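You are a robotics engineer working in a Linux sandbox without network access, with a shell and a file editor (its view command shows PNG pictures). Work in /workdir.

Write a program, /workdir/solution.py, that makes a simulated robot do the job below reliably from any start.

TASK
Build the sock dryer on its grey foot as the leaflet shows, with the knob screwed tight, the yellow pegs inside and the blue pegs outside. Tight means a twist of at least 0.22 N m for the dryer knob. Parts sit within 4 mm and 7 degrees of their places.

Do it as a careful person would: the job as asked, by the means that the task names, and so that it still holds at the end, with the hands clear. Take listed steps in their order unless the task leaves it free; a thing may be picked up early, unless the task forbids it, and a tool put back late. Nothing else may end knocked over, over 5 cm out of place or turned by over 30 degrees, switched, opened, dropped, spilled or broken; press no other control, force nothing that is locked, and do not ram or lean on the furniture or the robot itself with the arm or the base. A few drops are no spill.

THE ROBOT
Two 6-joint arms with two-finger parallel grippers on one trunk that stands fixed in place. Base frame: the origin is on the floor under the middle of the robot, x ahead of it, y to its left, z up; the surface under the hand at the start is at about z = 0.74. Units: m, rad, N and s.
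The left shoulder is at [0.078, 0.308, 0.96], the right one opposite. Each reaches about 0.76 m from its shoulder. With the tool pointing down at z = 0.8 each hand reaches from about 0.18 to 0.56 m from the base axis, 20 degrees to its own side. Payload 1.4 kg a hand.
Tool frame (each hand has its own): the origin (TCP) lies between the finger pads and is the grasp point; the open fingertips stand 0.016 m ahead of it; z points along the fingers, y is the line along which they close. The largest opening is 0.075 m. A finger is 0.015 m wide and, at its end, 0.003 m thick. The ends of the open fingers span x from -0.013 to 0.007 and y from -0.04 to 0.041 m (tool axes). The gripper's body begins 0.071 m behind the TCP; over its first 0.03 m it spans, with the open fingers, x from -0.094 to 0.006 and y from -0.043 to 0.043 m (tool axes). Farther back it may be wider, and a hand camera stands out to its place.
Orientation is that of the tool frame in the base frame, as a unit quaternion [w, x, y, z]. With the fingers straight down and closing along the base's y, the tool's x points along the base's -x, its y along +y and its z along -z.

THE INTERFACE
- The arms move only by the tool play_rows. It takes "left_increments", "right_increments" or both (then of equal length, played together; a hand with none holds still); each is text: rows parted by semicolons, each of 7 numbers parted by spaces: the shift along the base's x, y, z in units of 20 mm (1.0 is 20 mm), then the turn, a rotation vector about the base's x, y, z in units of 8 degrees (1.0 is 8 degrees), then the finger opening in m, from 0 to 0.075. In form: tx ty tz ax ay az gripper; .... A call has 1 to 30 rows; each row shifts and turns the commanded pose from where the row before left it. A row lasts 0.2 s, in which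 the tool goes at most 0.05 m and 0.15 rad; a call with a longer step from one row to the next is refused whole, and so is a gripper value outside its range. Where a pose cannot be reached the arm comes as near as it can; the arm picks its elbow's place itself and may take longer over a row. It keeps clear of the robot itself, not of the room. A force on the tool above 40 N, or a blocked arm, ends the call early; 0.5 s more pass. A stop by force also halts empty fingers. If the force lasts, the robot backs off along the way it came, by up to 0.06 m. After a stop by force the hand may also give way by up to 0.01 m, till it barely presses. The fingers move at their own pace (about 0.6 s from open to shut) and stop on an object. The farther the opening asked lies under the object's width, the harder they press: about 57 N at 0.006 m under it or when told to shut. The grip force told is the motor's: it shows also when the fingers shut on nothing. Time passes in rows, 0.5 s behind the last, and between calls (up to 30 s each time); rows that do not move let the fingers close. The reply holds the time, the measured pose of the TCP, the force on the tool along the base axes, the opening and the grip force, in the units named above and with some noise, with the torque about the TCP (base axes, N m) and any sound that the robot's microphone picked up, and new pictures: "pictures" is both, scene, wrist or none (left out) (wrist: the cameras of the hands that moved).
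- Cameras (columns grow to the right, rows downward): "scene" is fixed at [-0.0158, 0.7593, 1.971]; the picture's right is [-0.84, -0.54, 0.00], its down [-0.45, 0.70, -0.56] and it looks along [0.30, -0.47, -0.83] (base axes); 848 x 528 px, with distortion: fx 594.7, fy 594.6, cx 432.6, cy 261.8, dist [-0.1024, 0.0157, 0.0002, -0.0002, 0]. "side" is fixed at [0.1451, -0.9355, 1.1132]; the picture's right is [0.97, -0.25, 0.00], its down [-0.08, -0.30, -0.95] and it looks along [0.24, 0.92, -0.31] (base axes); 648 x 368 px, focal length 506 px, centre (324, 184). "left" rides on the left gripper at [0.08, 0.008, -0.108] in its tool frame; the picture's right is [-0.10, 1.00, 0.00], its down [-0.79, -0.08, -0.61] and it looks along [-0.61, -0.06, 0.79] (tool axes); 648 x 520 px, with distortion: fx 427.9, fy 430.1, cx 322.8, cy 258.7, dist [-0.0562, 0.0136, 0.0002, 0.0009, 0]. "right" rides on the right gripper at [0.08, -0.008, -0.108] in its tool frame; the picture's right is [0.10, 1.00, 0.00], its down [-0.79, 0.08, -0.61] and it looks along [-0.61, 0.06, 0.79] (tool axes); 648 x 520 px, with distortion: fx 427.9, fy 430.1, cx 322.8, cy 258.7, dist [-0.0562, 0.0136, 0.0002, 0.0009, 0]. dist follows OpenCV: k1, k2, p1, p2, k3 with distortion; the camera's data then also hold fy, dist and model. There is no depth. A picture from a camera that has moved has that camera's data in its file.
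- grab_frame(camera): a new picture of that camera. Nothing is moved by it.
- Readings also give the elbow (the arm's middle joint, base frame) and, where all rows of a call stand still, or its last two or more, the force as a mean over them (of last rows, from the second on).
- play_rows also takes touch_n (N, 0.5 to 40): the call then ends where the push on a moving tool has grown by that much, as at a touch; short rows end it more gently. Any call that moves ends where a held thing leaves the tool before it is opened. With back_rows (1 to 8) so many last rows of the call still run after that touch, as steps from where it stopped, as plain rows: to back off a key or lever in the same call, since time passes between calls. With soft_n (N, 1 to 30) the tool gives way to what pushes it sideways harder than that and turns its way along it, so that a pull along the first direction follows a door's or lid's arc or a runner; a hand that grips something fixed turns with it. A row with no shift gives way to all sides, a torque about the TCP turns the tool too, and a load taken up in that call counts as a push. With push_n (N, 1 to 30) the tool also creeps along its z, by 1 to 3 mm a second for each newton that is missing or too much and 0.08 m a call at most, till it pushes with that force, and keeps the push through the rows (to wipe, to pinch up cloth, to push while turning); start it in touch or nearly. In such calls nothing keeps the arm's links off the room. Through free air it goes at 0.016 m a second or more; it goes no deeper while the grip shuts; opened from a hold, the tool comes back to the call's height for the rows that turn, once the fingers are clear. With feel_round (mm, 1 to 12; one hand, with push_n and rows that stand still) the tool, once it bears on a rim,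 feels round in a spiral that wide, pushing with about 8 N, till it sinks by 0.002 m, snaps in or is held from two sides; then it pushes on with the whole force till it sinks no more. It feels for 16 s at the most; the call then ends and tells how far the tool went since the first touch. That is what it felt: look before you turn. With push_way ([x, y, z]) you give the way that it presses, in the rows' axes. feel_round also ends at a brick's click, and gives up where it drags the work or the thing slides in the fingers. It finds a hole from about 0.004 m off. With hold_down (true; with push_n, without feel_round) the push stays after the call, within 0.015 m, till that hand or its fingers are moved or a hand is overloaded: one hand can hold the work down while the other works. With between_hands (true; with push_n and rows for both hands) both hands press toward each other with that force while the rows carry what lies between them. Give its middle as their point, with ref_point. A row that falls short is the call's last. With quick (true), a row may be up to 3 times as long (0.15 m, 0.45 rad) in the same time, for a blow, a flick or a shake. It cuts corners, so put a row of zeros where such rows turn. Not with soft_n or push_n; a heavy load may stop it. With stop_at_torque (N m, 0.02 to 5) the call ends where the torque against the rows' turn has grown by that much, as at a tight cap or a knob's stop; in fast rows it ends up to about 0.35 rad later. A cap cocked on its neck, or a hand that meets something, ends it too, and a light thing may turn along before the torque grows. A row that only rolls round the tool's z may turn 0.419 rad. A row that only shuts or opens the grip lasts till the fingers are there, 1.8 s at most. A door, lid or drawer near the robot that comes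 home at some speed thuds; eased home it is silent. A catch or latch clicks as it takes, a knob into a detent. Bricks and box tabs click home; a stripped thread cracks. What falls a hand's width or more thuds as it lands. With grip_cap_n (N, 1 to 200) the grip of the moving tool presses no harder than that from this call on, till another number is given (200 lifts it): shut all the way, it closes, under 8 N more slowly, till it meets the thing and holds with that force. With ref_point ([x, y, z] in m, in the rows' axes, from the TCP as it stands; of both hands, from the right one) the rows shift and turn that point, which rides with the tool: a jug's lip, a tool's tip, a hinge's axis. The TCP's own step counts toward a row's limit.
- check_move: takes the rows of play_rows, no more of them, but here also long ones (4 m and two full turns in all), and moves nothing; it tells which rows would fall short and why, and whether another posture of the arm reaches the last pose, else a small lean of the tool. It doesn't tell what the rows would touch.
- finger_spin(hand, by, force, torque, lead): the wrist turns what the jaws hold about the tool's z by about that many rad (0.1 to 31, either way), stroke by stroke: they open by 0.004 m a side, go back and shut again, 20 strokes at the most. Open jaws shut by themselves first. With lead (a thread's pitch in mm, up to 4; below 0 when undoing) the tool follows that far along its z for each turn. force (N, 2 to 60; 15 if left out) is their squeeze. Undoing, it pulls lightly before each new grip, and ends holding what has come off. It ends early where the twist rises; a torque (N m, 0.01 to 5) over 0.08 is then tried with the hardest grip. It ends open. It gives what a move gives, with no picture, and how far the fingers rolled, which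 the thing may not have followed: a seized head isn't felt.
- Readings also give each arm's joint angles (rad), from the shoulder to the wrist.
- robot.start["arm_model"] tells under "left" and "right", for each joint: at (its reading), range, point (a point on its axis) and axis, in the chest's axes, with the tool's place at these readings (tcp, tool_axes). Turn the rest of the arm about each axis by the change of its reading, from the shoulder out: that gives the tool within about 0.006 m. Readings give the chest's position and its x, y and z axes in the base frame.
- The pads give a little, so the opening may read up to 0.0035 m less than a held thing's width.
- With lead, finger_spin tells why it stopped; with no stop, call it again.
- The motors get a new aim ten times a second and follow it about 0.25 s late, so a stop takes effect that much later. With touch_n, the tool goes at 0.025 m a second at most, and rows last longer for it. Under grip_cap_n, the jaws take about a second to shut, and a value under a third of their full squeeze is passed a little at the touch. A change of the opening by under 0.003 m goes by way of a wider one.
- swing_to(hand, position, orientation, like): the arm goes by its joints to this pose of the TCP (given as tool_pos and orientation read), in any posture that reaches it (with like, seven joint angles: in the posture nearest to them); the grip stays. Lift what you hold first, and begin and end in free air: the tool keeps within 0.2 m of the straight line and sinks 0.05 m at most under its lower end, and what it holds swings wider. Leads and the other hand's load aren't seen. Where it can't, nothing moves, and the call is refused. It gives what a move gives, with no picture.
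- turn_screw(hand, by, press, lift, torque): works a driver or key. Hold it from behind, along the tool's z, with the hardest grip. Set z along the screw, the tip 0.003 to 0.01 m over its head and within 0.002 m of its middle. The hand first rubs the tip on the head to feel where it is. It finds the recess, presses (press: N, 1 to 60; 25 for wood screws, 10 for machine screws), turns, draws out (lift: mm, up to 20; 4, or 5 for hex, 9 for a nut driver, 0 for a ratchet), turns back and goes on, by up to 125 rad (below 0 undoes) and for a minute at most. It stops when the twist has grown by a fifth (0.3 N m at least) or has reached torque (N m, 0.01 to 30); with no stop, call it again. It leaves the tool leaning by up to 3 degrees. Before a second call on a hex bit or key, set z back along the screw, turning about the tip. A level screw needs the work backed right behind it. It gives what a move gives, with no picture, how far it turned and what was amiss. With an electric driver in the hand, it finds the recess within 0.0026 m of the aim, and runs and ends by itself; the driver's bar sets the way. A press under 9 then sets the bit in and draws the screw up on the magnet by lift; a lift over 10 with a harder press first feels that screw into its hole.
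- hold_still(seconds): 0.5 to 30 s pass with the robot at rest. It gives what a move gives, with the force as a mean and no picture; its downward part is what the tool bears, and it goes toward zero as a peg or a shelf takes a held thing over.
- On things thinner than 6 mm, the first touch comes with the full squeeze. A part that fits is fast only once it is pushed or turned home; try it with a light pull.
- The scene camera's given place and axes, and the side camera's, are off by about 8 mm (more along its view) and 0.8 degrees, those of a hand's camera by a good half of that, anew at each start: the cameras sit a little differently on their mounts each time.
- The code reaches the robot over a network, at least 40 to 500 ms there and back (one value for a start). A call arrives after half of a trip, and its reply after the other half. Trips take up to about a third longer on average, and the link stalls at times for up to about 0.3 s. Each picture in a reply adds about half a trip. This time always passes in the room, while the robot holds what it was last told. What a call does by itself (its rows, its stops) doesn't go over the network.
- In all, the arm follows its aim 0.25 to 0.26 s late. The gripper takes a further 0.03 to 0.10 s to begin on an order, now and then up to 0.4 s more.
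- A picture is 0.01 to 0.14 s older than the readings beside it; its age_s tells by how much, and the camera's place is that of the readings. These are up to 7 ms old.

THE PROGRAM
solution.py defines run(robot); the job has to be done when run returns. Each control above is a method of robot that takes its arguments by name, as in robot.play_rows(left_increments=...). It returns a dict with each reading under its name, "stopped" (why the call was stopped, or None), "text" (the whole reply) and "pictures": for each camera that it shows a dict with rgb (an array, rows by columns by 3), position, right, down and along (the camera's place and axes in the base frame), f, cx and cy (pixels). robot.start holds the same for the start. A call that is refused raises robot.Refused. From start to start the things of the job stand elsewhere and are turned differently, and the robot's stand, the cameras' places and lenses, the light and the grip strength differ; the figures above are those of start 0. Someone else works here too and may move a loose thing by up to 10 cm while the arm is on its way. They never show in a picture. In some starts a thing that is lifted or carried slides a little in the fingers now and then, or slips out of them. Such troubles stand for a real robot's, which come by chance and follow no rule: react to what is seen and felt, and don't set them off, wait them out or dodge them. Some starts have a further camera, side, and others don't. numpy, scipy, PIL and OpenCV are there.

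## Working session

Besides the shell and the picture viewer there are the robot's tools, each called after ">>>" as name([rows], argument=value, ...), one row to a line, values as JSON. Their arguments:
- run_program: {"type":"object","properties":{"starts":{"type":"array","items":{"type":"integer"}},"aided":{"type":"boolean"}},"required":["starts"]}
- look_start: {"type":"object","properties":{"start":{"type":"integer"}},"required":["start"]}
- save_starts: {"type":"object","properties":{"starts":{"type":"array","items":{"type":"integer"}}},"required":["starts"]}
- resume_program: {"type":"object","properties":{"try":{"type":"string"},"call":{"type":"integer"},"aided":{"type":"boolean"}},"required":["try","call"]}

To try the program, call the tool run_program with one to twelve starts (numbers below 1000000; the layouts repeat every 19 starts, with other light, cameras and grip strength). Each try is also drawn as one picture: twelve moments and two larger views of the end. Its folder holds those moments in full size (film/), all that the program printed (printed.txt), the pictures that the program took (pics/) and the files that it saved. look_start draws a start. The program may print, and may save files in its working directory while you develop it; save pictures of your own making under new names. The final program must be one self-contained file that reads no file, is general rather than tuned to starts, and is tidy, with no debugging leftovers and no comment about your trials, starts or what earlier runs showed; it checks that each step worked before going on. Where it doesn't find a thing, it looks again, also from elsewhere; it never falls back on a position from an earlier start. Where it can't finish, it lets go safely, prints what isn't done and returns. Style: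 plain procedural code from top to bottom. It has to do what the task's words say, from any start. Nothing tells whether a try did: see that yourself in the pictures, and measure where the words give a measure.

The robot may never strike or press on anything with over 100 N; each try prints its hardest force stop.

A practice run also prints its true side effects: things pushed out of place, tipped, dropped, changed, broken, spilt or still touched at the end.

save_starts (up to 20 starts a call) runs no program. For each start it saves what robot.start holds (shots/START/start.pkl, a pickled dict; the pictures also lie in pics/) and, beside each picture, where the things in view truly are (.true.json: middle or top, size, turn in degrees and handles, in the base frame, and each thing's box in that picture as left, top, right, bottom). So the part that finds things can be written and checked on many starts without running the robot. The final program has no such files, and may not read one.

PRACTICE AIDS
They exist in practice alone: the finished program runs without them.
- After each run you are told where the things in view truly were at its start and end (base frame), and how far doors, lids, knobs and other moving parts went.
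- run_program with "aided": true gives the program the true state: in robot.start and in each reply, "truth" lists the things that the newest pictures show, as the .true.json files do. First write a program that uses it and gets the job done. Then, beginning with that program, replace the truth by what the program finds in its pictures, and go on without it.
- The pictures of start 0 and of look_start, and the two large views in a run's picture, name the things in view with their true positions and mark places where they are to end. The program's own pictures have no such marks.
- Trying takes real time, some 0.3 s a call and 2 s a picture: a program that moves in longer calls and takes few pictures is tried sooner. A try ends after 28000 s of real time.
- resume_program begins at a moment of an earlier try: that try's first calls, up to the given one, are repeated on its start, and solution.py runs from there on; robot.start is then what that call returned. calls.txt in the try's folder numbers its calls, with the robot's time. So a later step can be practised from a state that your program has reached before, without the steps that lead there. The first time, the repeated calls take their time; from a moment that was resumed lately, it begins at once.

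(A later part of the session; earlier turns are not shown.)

View /workdir/v/scenes2.png

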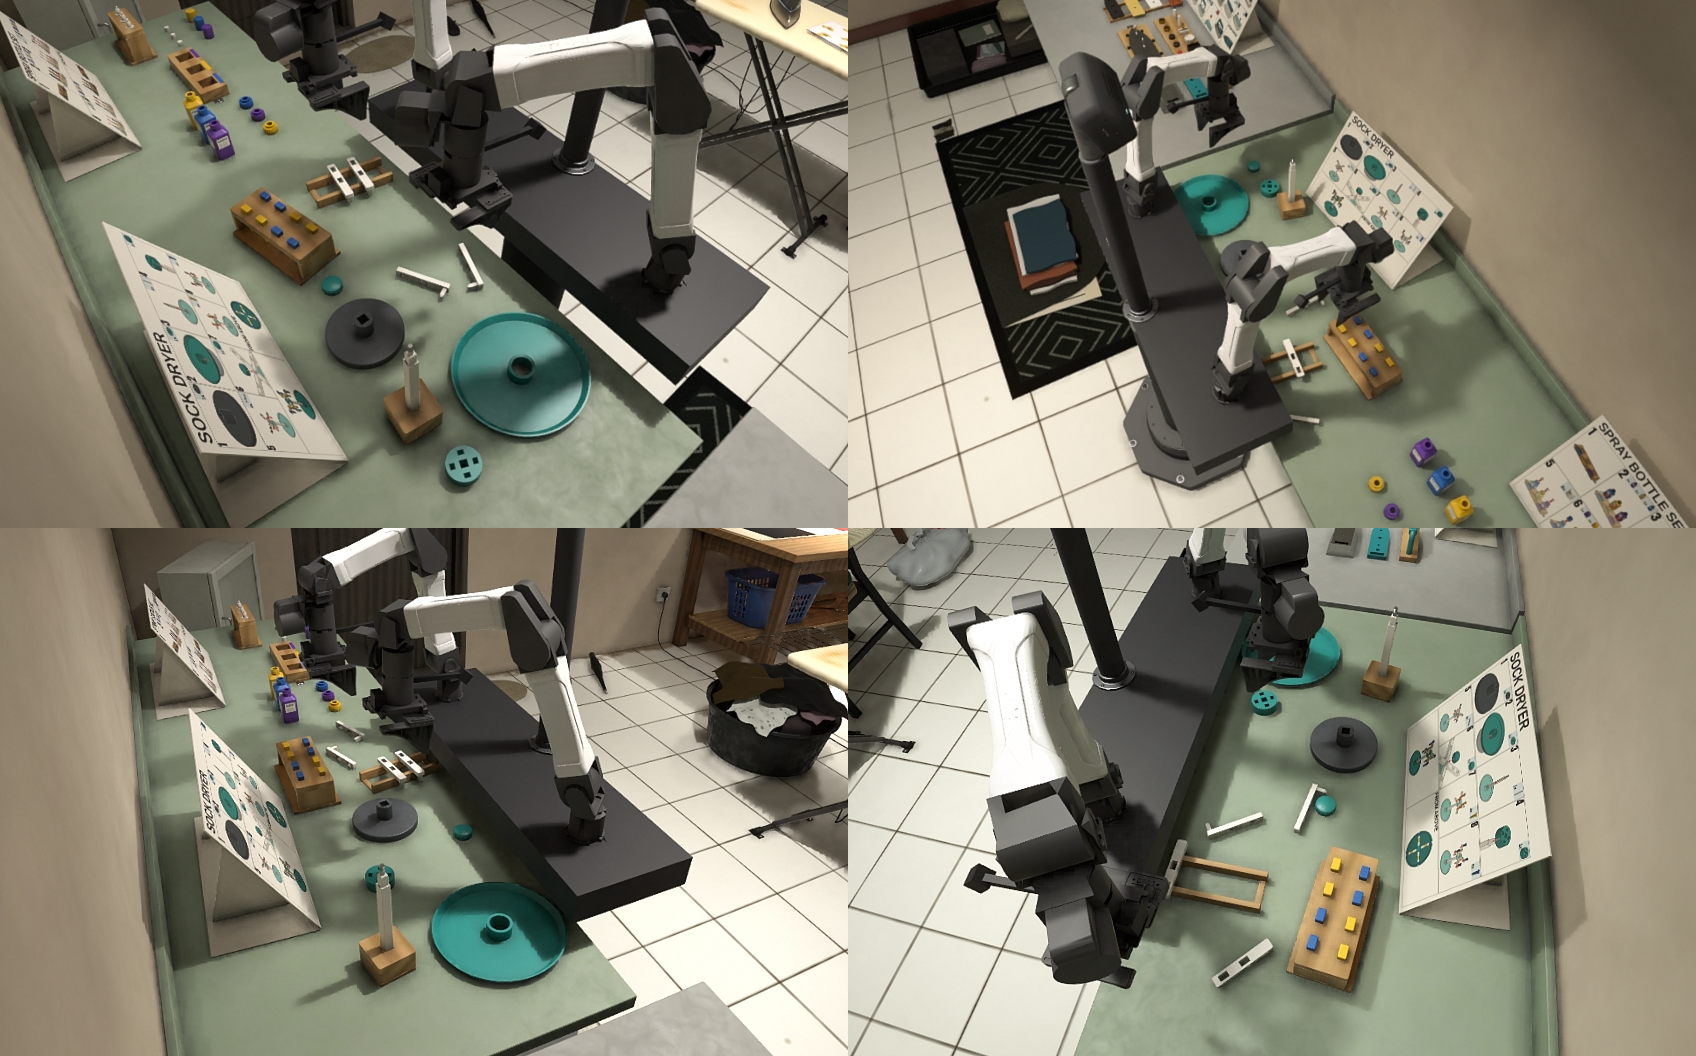

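View /workdir/v/scenes3.png

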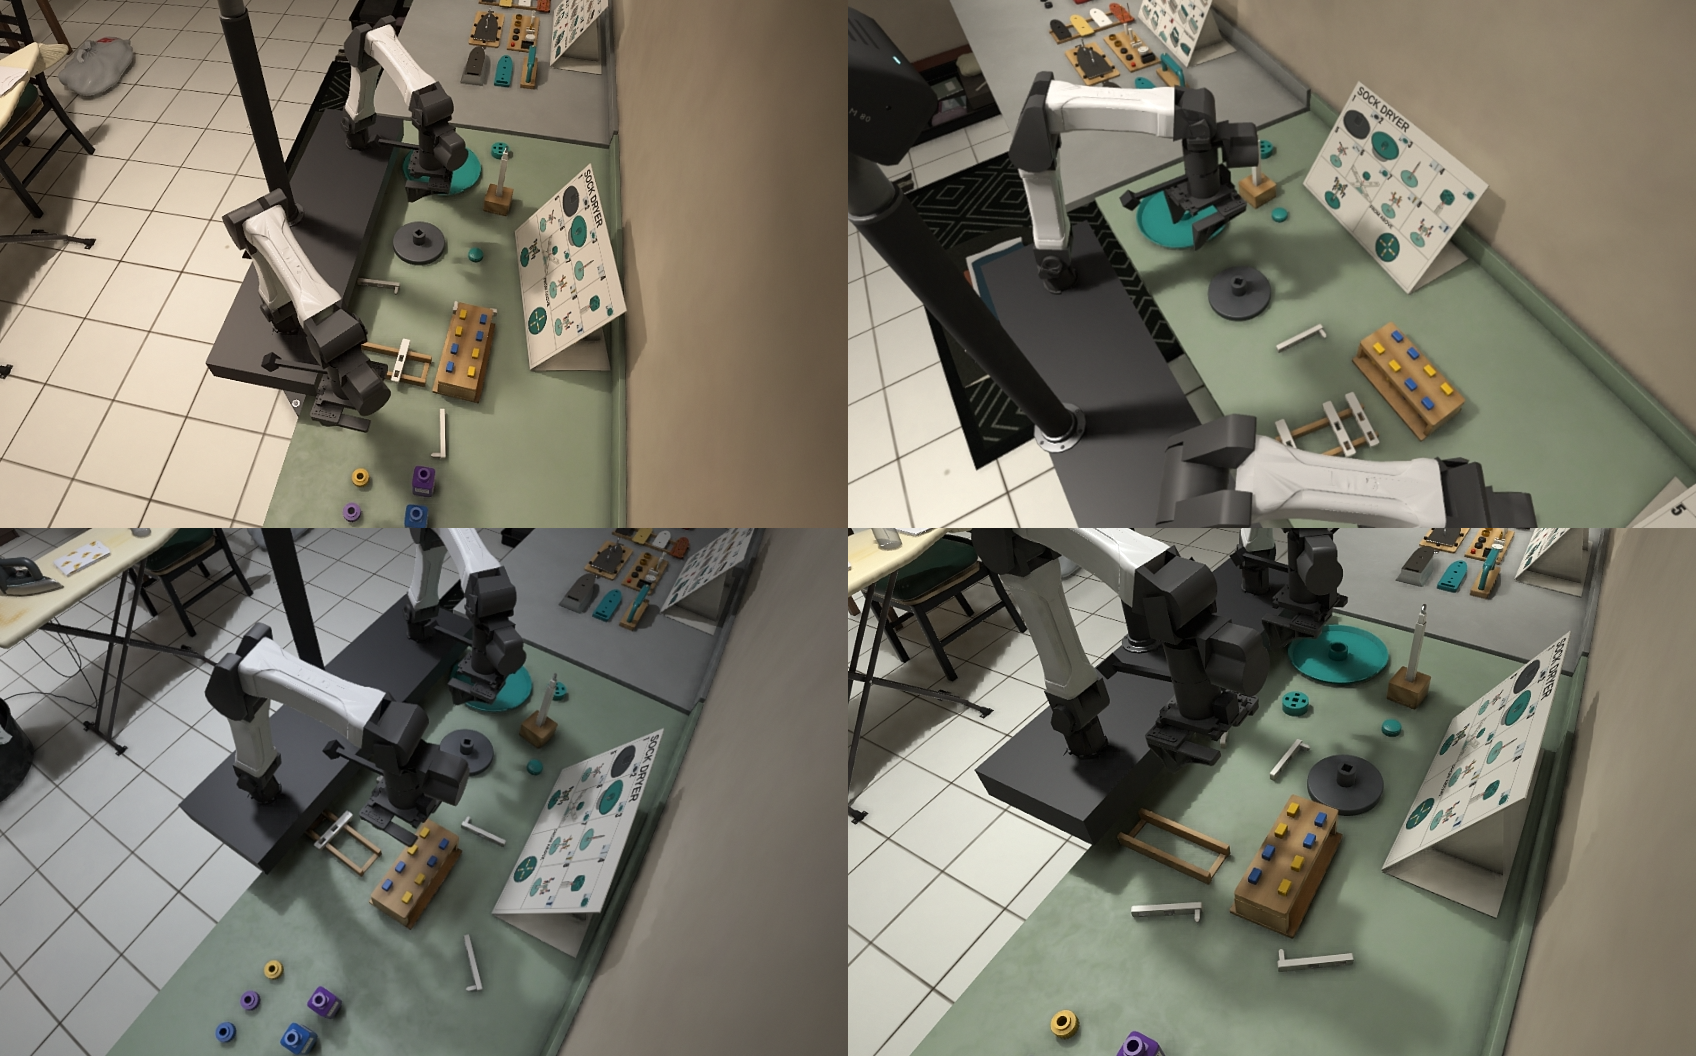

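View /workdir/v/scenes4.png

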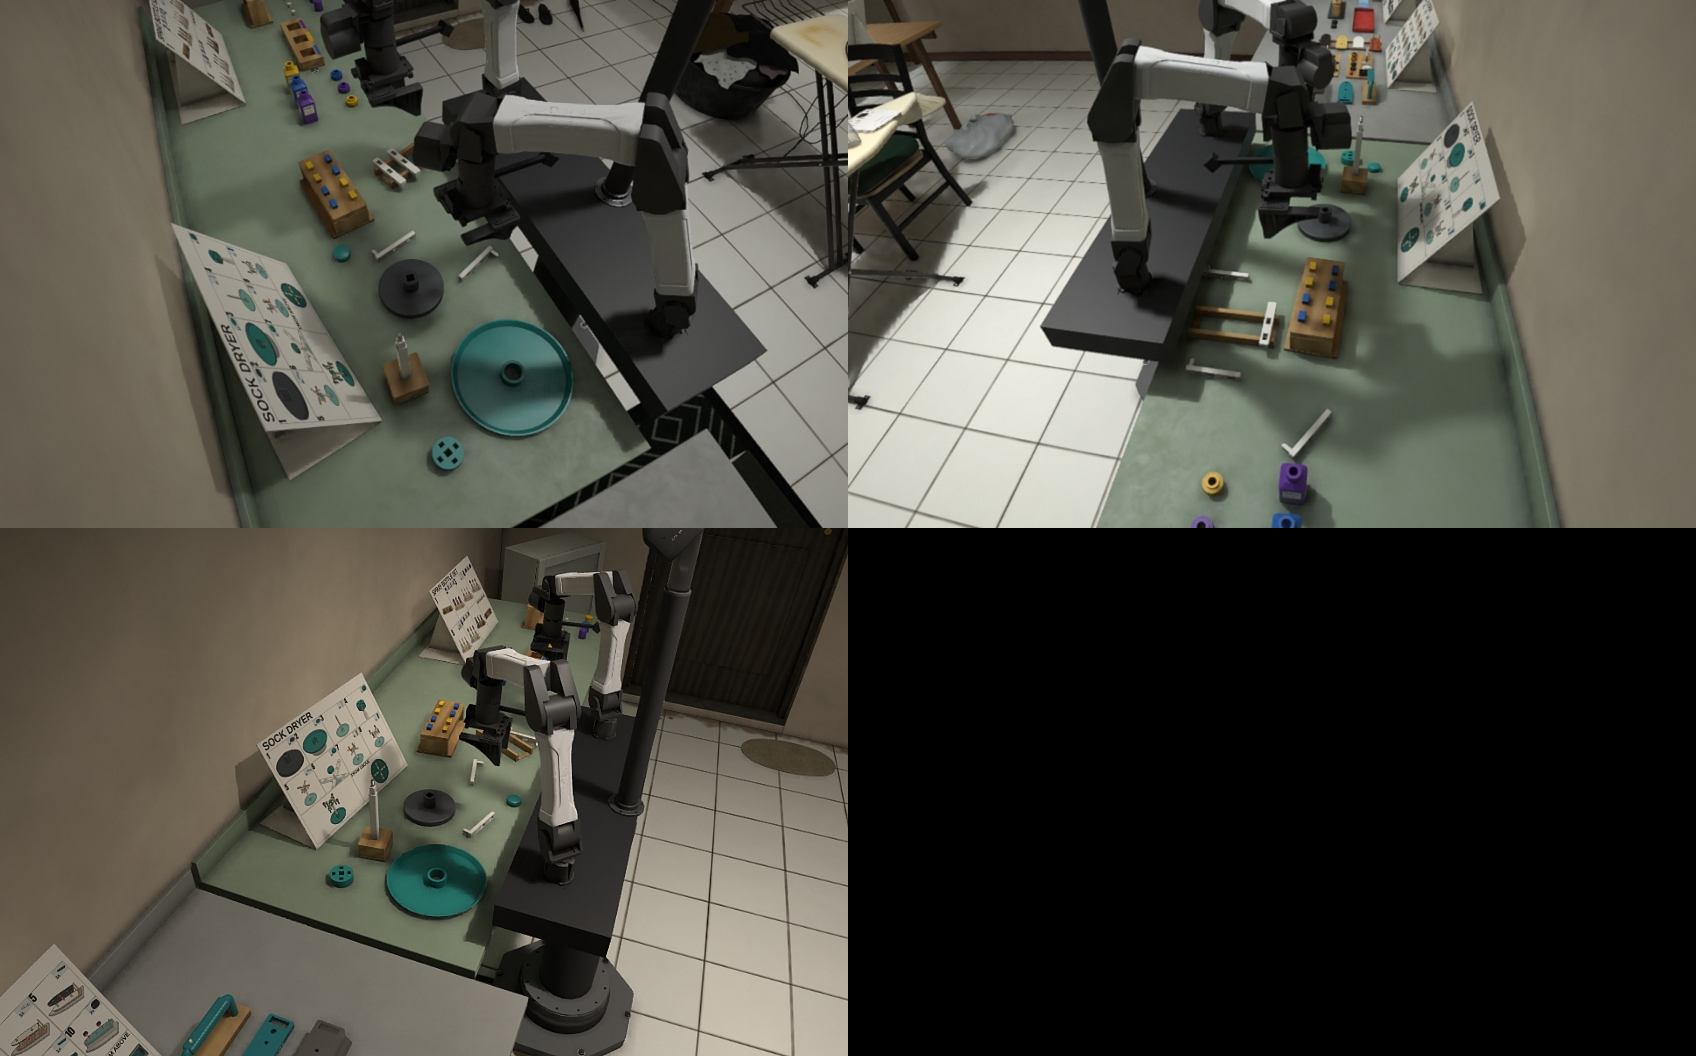

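```bash
cd /workdir; cat > geo.py <<'E'
import numpy as np, cv2, json, pickle
def ray(p,uv):
    K=np.array([[p['f'],0,p['cx']],[0,p.get('fy',p['f']),p['cy']],[0,0,1.]])
    n=cv2.undistortPoints(np.array(uv,float).reshape(-1,1,2),K,np.array(p.get('dist',np.zeros(5)),float)).reshape(-1,2)
    return n[:,:1]*np.array(p['right'])+n[:,1:]*np.array(p['down'])+np.array(p['along'])
def onz(p,uv,z):
    d=ray(p,uv); o=np.array(p['position'])
    return o+d*((z-o[2])/d[:,2:])
E
python3 -c "
from geo import *
s=pickle.load(open('shots/2/start.pkl','rb'))
p=s['pictures']['scene']
print(onz(p,[(297,834-528),(397,719-528)],0.74))
print(onz(p,[(201,711-528),(338,612-528)],0.98))
s=pickle.load(open('shots/0/start.pkl','rb'))
p=s['pictures']['scene']
print(onz(p,[(335,249),(425,148)],0.74))
print(onz(p,[(265,157),(377,54)],0.98))
"
cat > solution.py <<'E'
import numpy as np
from scipy.spatial.transform import Rotation as Rot
DOWN=np.array([[-1,0,0],[0,1,0],[0,0,-1.]])
def pose(r,h):
    q=r[h+'_orientation']
    return np.array(r[h+'_tool_pos']),Rot.from_quat([q[1],q[2],q[3],q[0]]).as_matrix()
def run(robot):
    cmd={h:pose(robot.start,h) for h in('left','right')}
    def go(h,p,R,g=0.075,pic='none'):
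        p0,R0=cmd[h]
        d=np.array(p)-p0; w=Rot.from_matrix(R@R0.T).as_rotvec()
        n=int(max(np.linalg.norm(d)/0.03,np.linalg.norm(w)/0.12))+1
        row=' '.join('%.5f'%v for v in [*(d/n/0.02),*(w/n/np.radians(8)),g])
        r=robot.play_rows(**{h+'_increments':';'.join([row]*n+['0 0 0 0 0 0 %f'%g]*2)},pictures=pic)
        cmd[h]=(np.array(p),R)
        pp,RR=pose(r,h)
        print(h,'err',np.round((pp-p)*1000,1),np.round(np.degrees(Rot.from_matrix(RR@R.T).as_rotvec()),2),r['stopped'])
        return r
    def ori(yaw,pitch):
        return Rot.from_euler('z',yaw,degrees=True).as_matrix()@Rot.from_euler('y',-pitch,degrees=True).as_matrix()@DOWN
    r=go('left',[0.42,0.08,1.03],ori(0,15),pic='wrist')
    print(r['text']); print({k:v for k,v in r.items() if k not in('text','pictures')})
    print(robot.check_move(left_increments='1 0 0 0 0 0 0.075; 30 0 0 0 0 0 0.075'))
    for y in (0.15,0.07,-0.01):
        for x,z in((0.60,0.95),(0.565,0.89),(0.53,0.85)):
            r=go('left',[x,y,z],ori(0,20),pic='wrist')
    r=go('left',[0.42,0.08,1.03],ori(0,15))
    r=robot.grab_frame(camera='scene')
    print({k:v for k,v in r.items() if k not in('pictures',)})
E
```

```text
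[[ 0.66814628  0.29478401  0.74      ]
 [ 0.6342493  -0.12133524  0.74      ]]
[[ 0.84719402  0.25782082  0.98      ]
 [ 0.80210514 -0.17458269  0.98      ]]
[[ 0.65939826  0.16559384  0.74      ]
 [ 0.66094733 -0.25458583  0.74      ]]
[[ 0.82529178  0.16406116  0.98      ]
 [ 0.82849538 -0.28147496  0.98      ]]
```

>>> run_program(starts=[2], aided=true)

```text
start 2: the program ran to its end; ended at 19 s after 13 calls; force stops 0; side effects: none; picture: runs/003_start2/film.png
truly, at the start (base frame, m): dryer foot middle [0.455, 0.058, 0.766], turned 142.0 degrees; drip dish middle [0.318, 0.337, 0.753], turned -94.0 degrees; square post middle [0.539, 0.274, 0.855], turned -75.0 degrees; dryer hub middle [0.501, 0.397, 0.751], turned 36.0 degrees; dryer arm middle [0.22, -0.305, 0.759], turned -86.0 degrees; yellow sock peg middle [0.487, -0.135, 0.788], turned -102.0 degrees; blue sock peg middle [0.534, -0.145, 0.788], turned -102.0 degrees; dryer arm middle [0.268, -0.301, 0.759], turned -86.0 degrees; yellow sock peg middle [0.477, -0.18, 0.788], turned -102.0 degrees; blue sock peg middle [0.524, -0.19, 0.788], turned -102.0 degrees; dryer arm middle [0.257, -0.049, 0.749], turned -162.0 degrees; yellow sock peg middle [0.515, -0.235, 0.788], turned -102.0 degrees; blue sock peg middle [0.468, -0.225, 0.788], turned -102.0 degrees; dryer arm middle [0.285, -0.141, 0.749], turned 167.0 degrees; yellow sock peg middle [0.506, -0.28, 0.788], turned -102.0 degrees; blue sock peg middle [0.459, -0.27, 0.788], turned -102.0 degrees
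truly, at the end (base frame, m): dryer foot middle [0.455, 0.058, 0.766], turned 142.0 degrees; drip dish middle [0.318, 0.337, 0.753], turned -94.0 degrees; square post middle [0.539, 0.274, 0.855], turned -75.0 degrees; dryer hub middle [0.501, 0.397, 0.751], turned 36.0 degrees; dryer arm middle [0.22, -0.305, 0.759], turned -86.0 degrees; yellow sock peg middle [0.487, -0.135, 0.788], turned -102.0 degrees; blue sock peg middle [0.534, -0.145, 0.788], turned -102.0 degrees; dryer arm middle [0.268, -0.301, 0.759], turned -86.0 degrees; yellow sock peg middle [0.477, -0.18, 0.788], turned -102.0 degrees; blue sock peg middle [0.524, -0.19, 0.788], turned -102.0 degrees; dryer arm middle [0.257, -0.049, 0.749], turned -162.0 degrees; yellow sock peg middle [0.515, -0.235, 0.788], turned -102.0 degrees; blue sock peg middle [0.468, -0.225, 0.788], turned -102.0 degrees; dryer arm middle [0.285, -0.141, 0.749], turned 167.0 degrees; yellow sock peg middle [0.506, -0.28, 0.788], turned -102.0 degrees; blue sock peg middle [0.459, -0.27, 0.788], turned -102.0 degrees
2.75 -0.4 ] None
left err [-123.5   10.2  -19.8] [ 0.06  3.09 -0.34] None
left err [-122.2    9.8  -19. ] [0.57 2.26 0.07] None
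{'stopped': None, 'text': 'taken', 'taken': '', 'truth': [{'name': 'dryer foot', 'centre': [0.455, 0.058, 0.766], 'size': [0.14, 0.14, 0.052], 'yaw': 142.0, 'tilt': 0, 'foot_top_z': [0.74, 0.792]}, {'name': 'drip dish', 'centre': [0.318, 0.337, 0.753], 'size': [0.237, 0.237, 0.026], 'yaw': -94.0, 'tilt': 0, 'foot_top_z': [0.74, 0.766]}, {'name': 'square post', 'centre': [0.539, 0.274, 0.855], 'size': [0.016, 0.016, 0.214], 'yaw': -75.0, 'tilt': 0, 'foot_top_z': [0.748, 0.962]}, {'name': 'dryer hub', 'centre': [0.501, 0.397, 0.751], 'size': [0.056, 0.056, 0.022], 'yaw': 36.0, 'tilt': 0, 'foot_top_z': [0.74, 0.762]}, {'name': 'dryer arm', 'centre': [0.22, -0.305, 0.759], 'size': [0.109, 0.018, 0.03], 'yaw': -86.0, 'tilt': 0, 'foot_top_z': [0.744, 0.774]}, {'name': 'yellow sock peg', 'centre': [0.487, -0.135, 0.788], 'size': [0.022, 0.014, 0.064], 'yaw': -102.0, 'tilt': 0, 'foot_top_z': [0.756, 0.82]}, {'name': 'blue sock peg', 'centre': [0.534, -0.145, 0.788], 'size': [0.022, 0.014, 0.064], 'yaw': -102.0, 'tilt': 0, 'foot_top_z': [0.756, 0.82]}, {'name': 'dryer arm', 'centre': [0.268, -0.301, 0.759], 'size': [0.109, 0.018, 0.03], 'yaw': -86.0, 'tilt': 0, 'foot_top_z': [0.744, 0.774]}, {'name': 'yellow sock peg', 'centre': [0.477, -0.18, 0.788], 'size': [0.022, 0.014, 0.064], 'yaw': -102.0, 'tilt': 0, 'foot_top_z': [0.756, 0.82]}, {'name': 'blue sock peg', 'centre': [0.524, -0.19, 0.788], 'size': [0.022, 0.014, 0.064], 'yaw': -102.0, 'tilt': 0, 'foot_top_z': [0.756, 0.82]}, {'name': 'dryer arm', 'centre': [0.257, -0.049, 0.749], 'size': [0.109, 0.018, 0.03], 'yaw': -162.0, 'tilt': 90, 'foot_top_z': [0.74, 0.758]}, {'name': 'yellow sock peg', 'centre': [0.515, -0.235, 0.788], 'size': [0.022, 0.014, 0.064], 'yaw': -102.0, 'tilt': 0, 'foot_top_z': [0.756, 0.82]}, {'name': 'blue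 sock peg', 'centre': [0.468, -0.225, 0.788], 'size': [0.022, 0.014, 0.064], 'yaw': -102.0, 'tilt': 0, 'foot_top_z': [0.756, 0.82]}, {'name': 'dryer arm', 'centre': [0.285, -0.141, 0.749], 'size': [0.109, 0.018, 0.03], 'yaw': 167.0, 'tilt': 90, 'foot_top_z': [0.74, 0.758]}, {'name': 'yellow sock peg', 'centre': [0.506, -0.28, 0.788], 'size': [0.022, 0.014, 0.064], 'yaw': -102.0, 'tilt': 0, 'foot_top_z': [0.756, 0.82]}, {'name': 'blue sock peg', 'centre': [0.459, -0.27, 0.788], 'size': [0.022, 0.014, 0.064], 'yaw': -102.0, 'tilt': 0, 'foot_top_z': [0.756, 0.82]}]}
```

```bash
cd /workdir/runs/003_start2; ls . pics film; cut -c1-1800 printed.txt | head -60; cat calls.txt | cut -c1-300
```

```text
.:
calls.txt
film
film.png
pics
printed.txt
solution.py

film:
00_0s.png
01_0s.png
02_6s.png
03_6s.png
04_12s.png
05_12s.png
06_19s.png
07_19s.png
08_19s.png
09_19s.png
10_19s.png
11_19s.png

pics:
000_left.json
000_left.png
000_right.json
000_right.png
000_scene.json
000_scene.png
000_side.json
000_side.png
001_left.json
001_left.png
003_left.json
003_left.png
004_left.json
004_left.png
006_left.json
006_left.png
007_left.json
007_left.png
008_left.json
008_left.png
009_left.json
009_left.png
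011_left.json
011_left.png
012_left.json
012_left.png
013_left.json
013_left.png
016_scene.json
016_scene.png
left err [-1.2 -1.6  0.8] [-0.83 -0.29  0.12] None
clock: 2.2
left_tool_pos: [0.4188, 0.0784, 1.0308]
left_orientation: [0.133, -0.002, 0.991, -0.007]
left_ft_force: [-4.3, 1.3, -2.6]
left_mean force: [-3.99, 2.43, -3.05]
left_torque: [-0.05, -0.03, -0.02]
left_gripper_width: 0.0746
left_finger_force: 0.1
left_joint angles: [0.55, 0.602, 0.0, 0.813, 1.491, 1.698, 0.538]
left_elbow: [0.2033, 0.2099, 1.1757]
right_tool_pos: [0.3698, -0.2317, 0.9617]
right_orientation: [0.0, -0.002, 1.0, 0.004]
right_ft_force: [0.4, 0.3, -0.5]
right_mean force: [0.12, 0.02, 0.11]
right_torque: [-0.03, -0.03, 0.02]
right_gripper_width: 0.075
right_finger_force: 0.1
right_joint angles: [0.188, 0.339, 0.0, 1.499, 1.3, 1.564, 0.185]
right_elbow: [0.1662, -0.2806, 1.2078]
left joints allow a turn about the tool's z of: [2.618, -1.571]
chest position: [-0.0002, -0.0001, 0.96]
chest axes: [[1.0, 0.0, 0.0], [0.0, 1.0, 0.0], [0.0, 0.0, 1.0]]
{'stopped': None, 'clock': 2.2, 'left_tool_pos': [0.4188, 0.0784, 1.0308], 'left_orientation': [0.133, -0.002, 0.991, -0.007], 'left_ft_force': [-4.3, 1.3, -2.6], 'left_mean force': [-3.99, 2.43, -3.05], 'left_torque': [-0.05, -0.03, -0.02], 'left_gripper_width': 0.0746, 'left_finger_force': 0.1, 'left_joint angles': [0.55, 0.602, 0.0, 0.813, 1.491, 1.698, 0.538], 'left_elbow': [0.2033, 0.2099, 1.1757], 'right_tool_pos': [0.3698, -0.2317, 0.9617], 'right_orientation': [0.0, -0.002, 1.0, 0.004], 'right_ft_force': [0.4, 0.3, -0.5], 'right_mean force': [0.12, 0.02, 0.11], 'right_torque': [-0.03, -0.03, 0.02], 'right_gripper_width': 0.075, 'right_finger_force': 0.1, 'right_joint angles': [0.188, 0.339, 0.0, 1.499, 1.3, 1.564, 0.185], 'right_elbow': [0.1662,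 -0.2806, 1.2078], "left joints allow a turn about the tool's z of": [2.618, -1.571], 'chest position': [-0.0002, -0.0001, 0.96], 'chest axes': [[1.0, 0.0, 0.0], [0.0, 1.0, 0.0], [0.0, 0.0, 1.0]], 'truth': [{'name': 'dryer foot', 'centre': [0.455, 0.058, 0.766], 'size': [0.14, 0.14, 0.052], 'yaw': 142.0, 'tilt': 0, 'foot_top_z': [0.74, 0.792]}, {'name': 'drip dish', 'centre': [0.318, 0.337, 0.753], 'size': [0.237, 0.237, 0.026], 'yaw': -94.0, 'tilt': 0, 'foot_top_z': [0.74, 0.766]}, {'name': 'square post', 'centre': [0.539, 0.274, 0.855], 'size': [0.016, 0.016, 0.214], 'yaw': -75.0, 'tilt': 0, 'foot_top_z': [0.748, 0.962]}, {'name': 'dryer hub', 'centre': [0.501, 0.397, 0.751], 'size': [0.056, 0.056, 0.022], 'yaw': 36.0, 'tilt': 0, 'foot_top_z': [0.74, 0.762]}, {'name': 'dryer arm', 'centre': [0.22, -0.305, 0.759], 'size': [0.109, 0.018, 0.03], 'yaw': -86.0, 'tilt': 0, 'foot_top_z': [0.744, 0.774]}, {'name': 'yellow sock peg', 'centre': [0.487, -0.135, 0.788], 'size': [0.022, 0.014, 0.064], 'yaw': -102.0, 'tilt': 0, 'foot
{'stopped': None, 'text': 'left hand would fall short: row 1, 2 (row 1: joint 4 at its end (1 is at the shoulder); short by 0.01 m and 0.0 rad; no clear posture reaches the last pose from here)', 'left hand would fall short': 'row 1, 2 (row 1: joint 4 at its end (1 is at the shoulder); short by 0.01 m and 0.0 rad; no clear posture reaches the last pose from here)', 'truth': [{'name': 'dryer foot', 'centre': [0.455, 0.058, 0.766], 'size': [0.14, 0.14, 0.052], 'yaw': 142.0, 'tilt': 0, 'foot_top_z': [0.74, 0.792]}, {'name': 'drip dish', 'centre': [0.318, 0.337, 0.753], 'size': [0.237, 0.237, 0.026], 'yaw': -94.0, 'tilt': 0, 'foot_top_z': [0.74, 0.766]}, {'name': 'square post', 'centre': [0.539, 0.274, 0.855], 'size': [0.016, 0.016, 0.214], 'yaw': -75.0, 'tilt':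 0, 'foot_top_z': [0.748, 0.962]}, {'name': 'dryer hub', 'centre': [0.501, 0.397, 0.751], 'size': [0.056, 0.056, 0.022], 'yaw': 36.0, 'tilt': 0, 'foot_top_z': [0.74, 0.762]}, {'name': 'dryer arm', 'centre': [0.22, -0.305, 0.759], 'size': [0.109, 0.018, 0.03], 'yaw': -86.0, 'tilt': 0, 'foot_top_z': [0.744, 0.774]}, {'name': 'yellow sock peg', 'centre': [0.487, -0.135, 0.788], 'size': [0.022, 0.014, 0.064], 'yaw': -102.0, 'tilt': 0, 'foot_top_z': [0.756, 0.82]}, {'name': 'blue sock peg', 'centre': [0.534, -0.145, 0.788], 'size': [0.022, 0.014, 0.064], 'yaw': -102.0, 'tilt': 0, 'foot_top_z': [0.756, 0.82]}, {'name': 'dryer arm', 'centre': [0.268, -0.301, 0.759], 'size': [0.109, 0.018, 0.03], 'yaw': -86.0, 'tilt': 0, 'foot_top_z': [0.744, 0.774]}, {'name': 'yellow sock peg', 'centre': [0.477, -0.18, 0.788], 'size': [0.022, 0.014, 0.064], 'yaw': -102.0, 'tilt': 0, 'foot_top_z': [0.756, 0.82]}, {'name': 'blue sock peg', 'centre': [0.524, -0.19, 0.788], 'size': [0.022, 0.014, 0.064], 'yaw': -102.0, 'tilt': 0, 'foot_top_z': 
left err [-87.9 -32.4  42.4] [-0.15  1.58  0.21] None
left err [-87.3 -29.4  29.6] [ 0.25  3.32 -0.07] None
left err [-87.1 -31.2  33.2] [-0.09  3.2  -0.13] None
left err [-103.4  -15.4   25. ] [-1.13  1.36 -0.2 ] None
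left err [-103.1  -15.1   11. ] [-0.07  2.98 -0.25] None
left err [-102.   -14.5   11.4] [-0.05  2.98 -0.36] None
left err [-121.     9.8   -8. ] [-1.11  1.58 -0.31] None
left err [-122.9    9.7  -18.4] [-0.28  2.75 -0.4 ] None
left err [-123.5   10.2  -19.8] [ 0.06  3.09 -0.34] None
left err [-122.2    9.8  -19. ] [0.57 2.26 0.07] None
{'stopped': None, 'text': 'taken', 'taken': '', 'truth': [{'name': 'dryer foot', 'centre': [0.455, 0.058, 0.766], 'size': [0.14, 0.14, 0.052], 'yaw': 142.0, 'tilt': 0, 'foot_top_z': [0.74, 0.792]}, {'name': 'drip dish', 'centre': [0.318, 0.337, 0.753], 'size': [0.237, 0.237, 0.026], 'yaw': -94.0, 'tilt': 0, 'foot_top_z': [0.74, 0.766]}, {'name': 'square post', 'centre': [0.539, 0.274, 0.855], 'size': [0.016, 0.016, 0.214], 'yaw': -75.0, 'tilt': 0, 'foot_top_z': [0.748, 0.962]}, {'name': 'dryer hub', 'centre': [0.501, 0.397, 0.751], 'size': [0.056, 0.056, 0.022], 'yaw': 36.0, 'tilt': 0, 'foot_top_z': [0.74, 0.762]}, {'name': 'dryer arm', 'centre': [0.22, -0.305, 0.759], 'size': [0.109, 0.018, 0.03], 'yaw': -86.0, 'tilt': 0, 'foot_top_z': [0.744, 0.774]}, {'name': 'yellow sock peg', 'centre': [0.487, -0.135, 0.788], 'size': [0.022, 0.014, 0.064], 'yaw': -102.0, 'tilt': 0, 'foot_top_z': [0.756, 0.82]}, {'name': 'blue sock peg', 'centre': [0.534, -0.145, 0.788], 'size': [0.022, 0.014, 0.064], 'yaw': -102.0, 'tilt': 0, 'foot_top_z': [0.756, 0.82]}, {'name': 'dryer arm', 'centre': [0.268, -0.301, 0.759], 'size': [0.109, 0.018, 0.03], 'yaw': -86.0, 'tilt': 0, 'foot_top_z': [0.744, 0.774]}, {'name': 'yellow sock peg', 'centre': [0.477, -0.18, 0.788], 'size': [0.022, 0.014, 0.064], 'yaw': -102.0, 'tilt': 0, 'foot_top_z': [0.756, 0.82]}, {'name': 'blue sock peg', 'centre': [0.524, -0.19, 0.788], 'size': [0.022, 0.014, 0.064], 'yaw': -102.0, 'tilt':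 0, 'foot_top_z': [0.756, 0.82]}, {'name': 'dryer arm', 'centre': [0.257, -0.049, 0.749], 'size': [0.109, 0.018, 0.03], 'yaw': -162.0, 'tilt': 90, 'foot_top_z': [0.74, 0.758]}, {'name': 'yellow sock peg', 'centre': [0.515, -0.235, 0.788], 'size': [0.022, 0.014, 0.064], 'yaw': -102.0, 'tilt': 0, 'foot_top_z': [0.756, 0.82]}, {'name': 'bl
1 2.2 s play_rows
2 2.4 s check_move
3 3.8 s play_rows
4 5.4 s play_rows
5 6.9 s play_rows
6 8.5 s play_rows
7 10.2 s play_rows
8 11.6 s play_rows
9 13.2 s play_rows
10 14.8 s play_rows
11 16.3 s play_rows
12 18.9 s play_rows
13 19.0 s grab_frame
```

View /workdir/runs/003_start2/film.png

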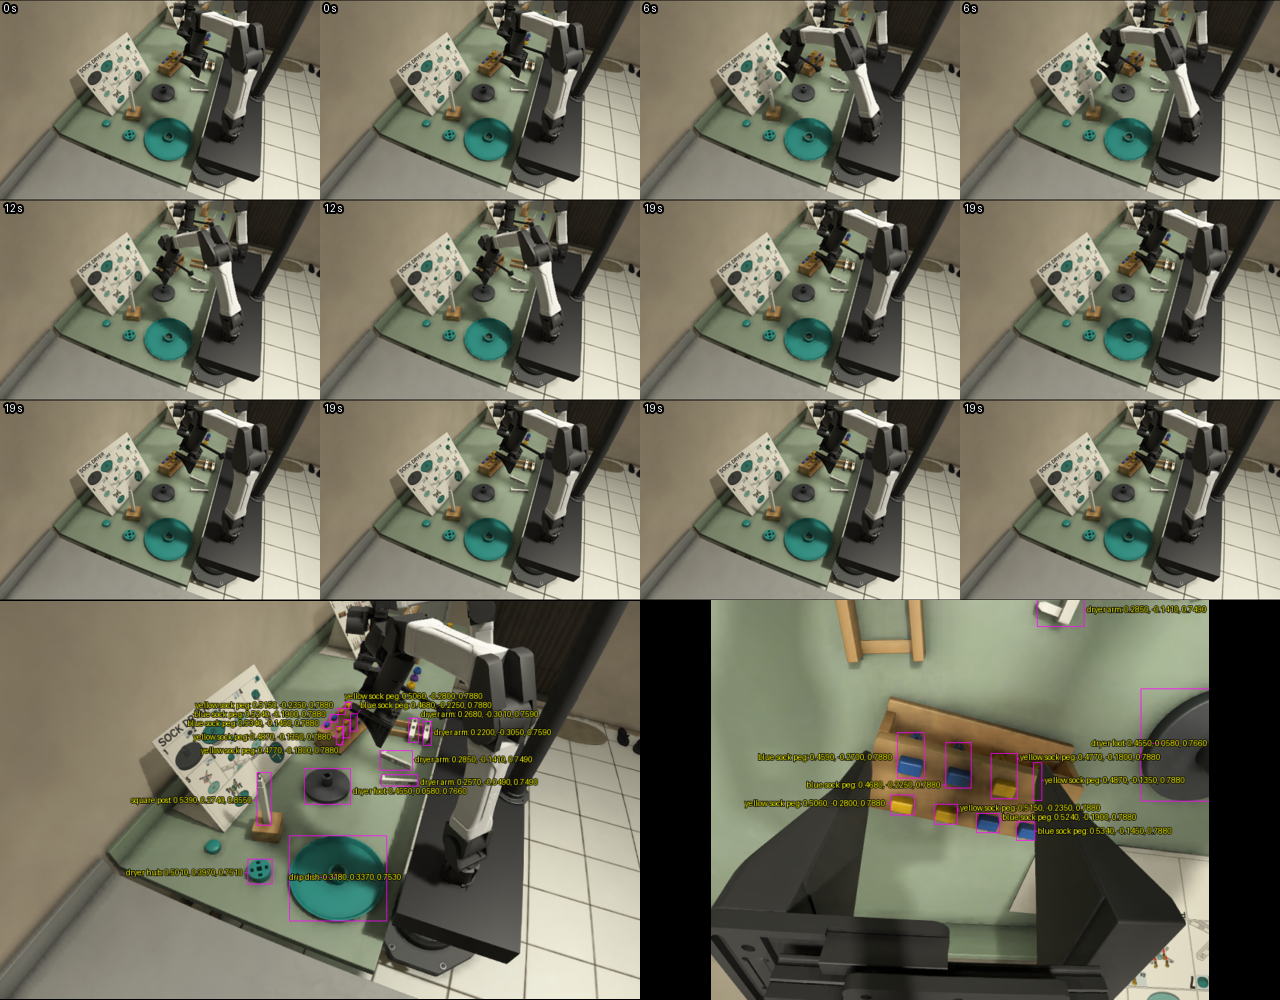

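```bash
cd /workdir; cat > kin.py <<'E'
import numpy as np
from scipy.spatial.transform import Rotation as Rot
DOWN=np.array([[-1,0,0],[0,1,0],[0,0,-1.]])
def rot(v): return Rot.from_rotvec(v).as_matrix()
def rotvec(R): return Rot.from_matrix(R).as_rotvec()
def rz(a): return rot([0,0,a])
def ry(a): return rot([0,a,0])
def rx(a): return rot([a,0,0])
SIDE={'left':1,'right':-1}
LO=np.array([-2.583,-1.536,0.035,-1.536,0.035,-2.059]); HI=np.array([3.019,2.059,3.054,1.536,3.107,2.059])
def fk_poe(model,q7):
    R=np.eye(3);t=np.zeros(3)
    for a,p,ax,q in zip(model['at'],model['point'],model['axis'],q7):
        ax=np.array(ax);p=np.array(p)
        if not ax.any(): continue
        Ri=rot(ax/np.linalg.norm(ax)*(q-a))
        t=t+R@(p-Ri@p);R=R@Ri
    return R@np.array(model['tcp'])+t+[0,0,.96], R@np.array(model['tool_axes']).T
def fk(h,q,full=False):
    s=SIDE[h]
    R=rz(-s*q[0]); p=np.array([0.06,0.3*s,0.96])+R@[0.02,0,0]; P=[p]
    R=R@ry(q[1]); p=p+R@[0,0,0.264]; P.append(p)
    R=R@ry(q[2]); p=p+R@[-0.06,0,0.245]; P.append(p)
    R=R@ry(q[3]); p=p+R@[0,0,0.0741]; P.append(p)
    R=R@rx(-s*(q[4]-np.pi/2))@rz(-s*q[5])
    p=p+R@[0.0444,0,0.1661]
    return (p,R,P) if full else (p,R)
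def ik(h,p,R):
    s=SIDE[h]
    w=np.array(p)-R@[0.0444,0,0.1661]-[0.06,0.3*s,0.96]
    a=np.arctan2(w[1],w[0]); L=rz(-a)@R
    t=np.arctan2(L[0,2],L[2,2])%(2*np.pi); b=-np.arcsin(np.clip(L[1,2],-1,1))
    M=(ry(t)@rx(b)).T@L; c=np.arctan2(M[1,0],M[0,0])
    u=np.hypot(w[0],w[1])-0.02-0.0741*np.sin(t); v=w[2]-0.0741*np.cos(t)
    l1,l2=0.264,np.hypot(0.245,0.06)
    ce=(u*u+v*v-l1*l1-l2*l2)/(2*l1*l2)
    if abs(ce)>1: return None
    e=np.arccos(ce)
    q2=np.arctan2(u,v)-np.arctan2(l2*np.sin(e),l1+l2*ce); q3=e+np.arctan2(0.06,0.245)
    return np.array([-s*a,q2,q3,t-q2-q3,np.pi/2-s*b,-s*c])
def margin(h,p,R):
    q=ik(h,p,R)
    return -9 if q is None else min((q-LO).min(),(HI-q).min())
def ori(yaw,pitch,roll=0):
    return rz(np.radians(yaw))@ry(-np.radians(pitch))@rx(np.radians(roll))@DOWN
E
python3 -c "
from kin import *
import pickle
np.set_printoptions(precision=4,suppress=True,linewidth=150)
for k in (0,5):
  s=pickle.load(open(f'shots/{k}/start.pkl','rb'))
  for h in SIDE:
    for i in range(3):
        q=np.random.uniform(LO,HI)*0.5+np.array([0,0.3,0.8,0.5,0.8,0]); q7=np.insert(q,2,0)
        p,R=fk_poe(s['arm_model'][h],q7); p2,R2=fk(h,q)
        r=ik(h,p2,R2)
        print(h,(p-p2)*1000,np.degrees(rotvec(R@R2.T)),None if r is None else np.abs(r-q).max().round(5))
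# min pitch needed vs radial distance and z
for z in (0.75,0.8,0.85,0.9,0.95,0.97,0.99,1.01,1.03,1.05,1.08):
    row=[]
    for r in np.arange(0.12,0.72,0.04):
        ok=[pt for pt in range(-60,100,2) if margin('left',[0.06+r,0.3,z],ori(0,pt))>0.02]
        row.append('%4d:%-3d'%(min(ok),max(ok)) if ok else '    -   ')
    print(z,''.join(row))
print('    ',''.join('  %.2f  '%r for r in np.arange(0.12,0.72,0.04)))
"

```

```text
left [ 0.1322 -0.472   0.1729] [0.0033 0.0036 0.0019] 0.0
left [ 0.1536  0.4421 -0.0355] [-0.0034  0.0028  0.0021] 0.0
left [ 0.4233  0.0296 -0.1689] [-0.0011  0.0046  0.0018] 0.0
right [ 0.1157 -0.268   0.223 ] [0.0035 0.0107 0.0017] 0.0
right [ 0.172  -0.4031  0.0907] [0.0005 0.0113 0.0014] 0.0
right [ 0.1842  0.0244 -0.2821] [0.0071 0.0089 0.0019] 0.0
left [-0.0445  0.3346  0.3265] [-0.0031 -0.0041  0.0013] 0.0
left [ 0.3075  0.0816 -0.232 ] [-0.0022 -0.0043  0.0066] 0.0
left [-0.2627  0.0558  0.3981] [-0.0006  0.0001 -0.001 ] 0.0
right [0.3064 0.139  0.365 ] [ 0.0056 -0.0068 -0.0046] 0.0
right [ 0.325  -0.2125 -0.1468] [-0.0053 -0.0076 -0.0049] 0.0
right [ 0.362  -0.1233 -0.1591] [ 0.0022 -0.0123 -0.0009] 0.0
0.75  -60:14  -60:22  -60:32  -52:42  -44:54  -36:58  -28:62  -20:66  -12:70   -2:76    8:80   18:86   26:92   36:98   48:98 
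0.8  -60:22  -60:30  -58:36  -48:44  -40:54  -32:64  -26:68  -18:72  -10:76    0:80   10:84   18:88   28:94   38:98   48:98 
0.85  -60:40  -60:44  -50:46  -42:52  -34:58  -28:70  -20:76  -14:78   -6:80    2:84   12:88   22:92   30:96   40:98   50:98 
0.9  -56:46  -46:54  -38:62  -32:62  -26:66  -20:74  -14:82   -8:84   -2:86    6:90   16:92   24:96   34:98   42:98   52:98 
0.95  -32:52  -28:60  -24:70  -20:76  -16:78  -12:82   -6:92    0:92    6:94   12:96   20:98   30:98   38:98   46:98   56:98 
0.97  -20:54  -20:62  -18:72  -14:80  -12:82   -8:86   -2:94    2:96    8:96   14:98   22:98   32:98   40:98   48:98   58:98 
0.99   -8:58  -12:66  -12:74  -10:86   -6:86   -4:90    0:98    6:98   10:98   18:98   26:98   34:98   42:98   50:98   60:98 
1.01    2:58   -4:68   -6:78   -4:90   -2:90    0:94    4:98    8:98   14:98   20:98   28:98   36:98   44:98   52:98   62:98 
1.03   10:58    4:72    2:80    2:94    2:96    4:98    8:98   12:98   16:98   22:98   30:98   38:98   46:98   54:98   64:98 
1.05   18:58   10:76    8:84    6:98    8:98    8:98   12:98   16:98   20:98   26:98   34:98   42:98   48:98   58:98   66:98 
1.08   28:58   20:80   16:90   14:98   14:98   16:98   18:98   20:98   26:98   30:98   38:98   46:98   52:98   60:98   70:98 
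       0.12    0.16    0.20    0.24    0.28    0.32    0.36    0.40    0.44    0.48    0.52    0.56    0.60    0.64    0.68  
```

```bash
cd /workdir; cat > dev.py <<'E'
from kin import *
import pickle, cv2
np.set_printoptions(precision=2,suppress=True,linewidth=200)
def pose(r,h):
    q=r[h+'_orientation']
    return np.array(r[h+'_tool_pos']),Rot.from_quat([q[1],q[2],q[3],q[0]]).as_matrix()
class Dev:
    def __init__(s,robot):
        s.robot=robot; s.r=robot.start; s.cmd={h:pose(robot.start,h) for h in SIDE}; s.g={h:0.075 for h in SIDE}; s.log=[]
    def go(s,h,p,R,g=None,pic='none',step=0.03,wait=2,tag='',quiet=False,**kw):
        if g is not None: s.g[h]=g
        g=s.g[h]
        p=np.array(p,float)
        if margin(h,p,R)<0: print('UNREACHABLE',tag,p); return None
        p0,R0=s.cmd[h]
        d=p-p0; w=rotvec(R@R0.T)
        n=min(30-wait,int(max(np.linalg.norm(d)/step,np.linalg.norm(w)/0.12))+1)
        row=' '.join('%.5f'%v for v in [*(d/n/0.02),*(w/n/np.radians(8)),g])
        r=s.robot.play_rows(**{h+'_increments':';'.join([row]*n+['0 0 0 0 0 0 %f'%g]*wait)},pictures=pic,**kw)
        s.cmd[h]=(p,R); s.r=r
        pp,RR=pose(r,h)
        if not quiet: print(tag,h,'err',(pp-p)*1000,np.degrees(rotvec(RR@R.T)),'F',r.get(h+'_mean force',r[h+'_ft_force']),'w',r[h+'_gripper_width'],r['stopped'])
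        if r['stopped']: s.cmd[h]=(pp,RR)
        s.keep(r,tag,h)
        return r
    def keep(s,r,tag,h=None):
        d={k:v for k,v in r.items()}; d['tag']=tag; d['h']=h; d['cmd']=dict(s.cmd)
        s.log.append(d)
        for c,pc in (r.get('pictures') or {}).items():
            if tag: cv2.imwrite(f'my_{tag}_{c}.png',pc['rgb'][:,:,::-1])
    def save(s): pickle.dump(s.log,open('log.pkl','wb'))
def campose(h,cam,yaw,look):
    """tool pose with camera at cam, tool pitch 'look'"""
    R=ori(yaw,look); return np.array(cam)-R@[0.08,0.008*SIDE[h],-0.108],R
E
cat > solution.py <<'E'
import sys; sys.path.insert(0,'/workdir')
from dev import *
def run(robot):
    D=Dev(robot)
    D.go('left',[0.40,0.08,1.02],ori(0,35))
    D.go('left',*campose('left',[0.42,0.07,1.05],0,38),pic='wrist',tag='all')
    i=0
    for y in (0.15,0.06,-0.02):
        for x,z in((0.56,1.0),(0.51,0.94),(0.47,0.89)):
            D.go('left',*campose('left',[x,y,z],0,45),pic='wrist',tag='leaf%d'%i); i+=1
    p=np.array([0.42,0.1,0.98]);R=ori(-20,30)
    D.go('left',p,R)
    for k in range(3): D.go('left',p,R)
    for ax in range(3):
        for k in list(range(1,9))+list(range(7,-1,-1)):
            D.go('left',p+np.eye(3)[ax]*0.001*k,R,tag='')
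    D.save()
E
```

```text
(no output)
```

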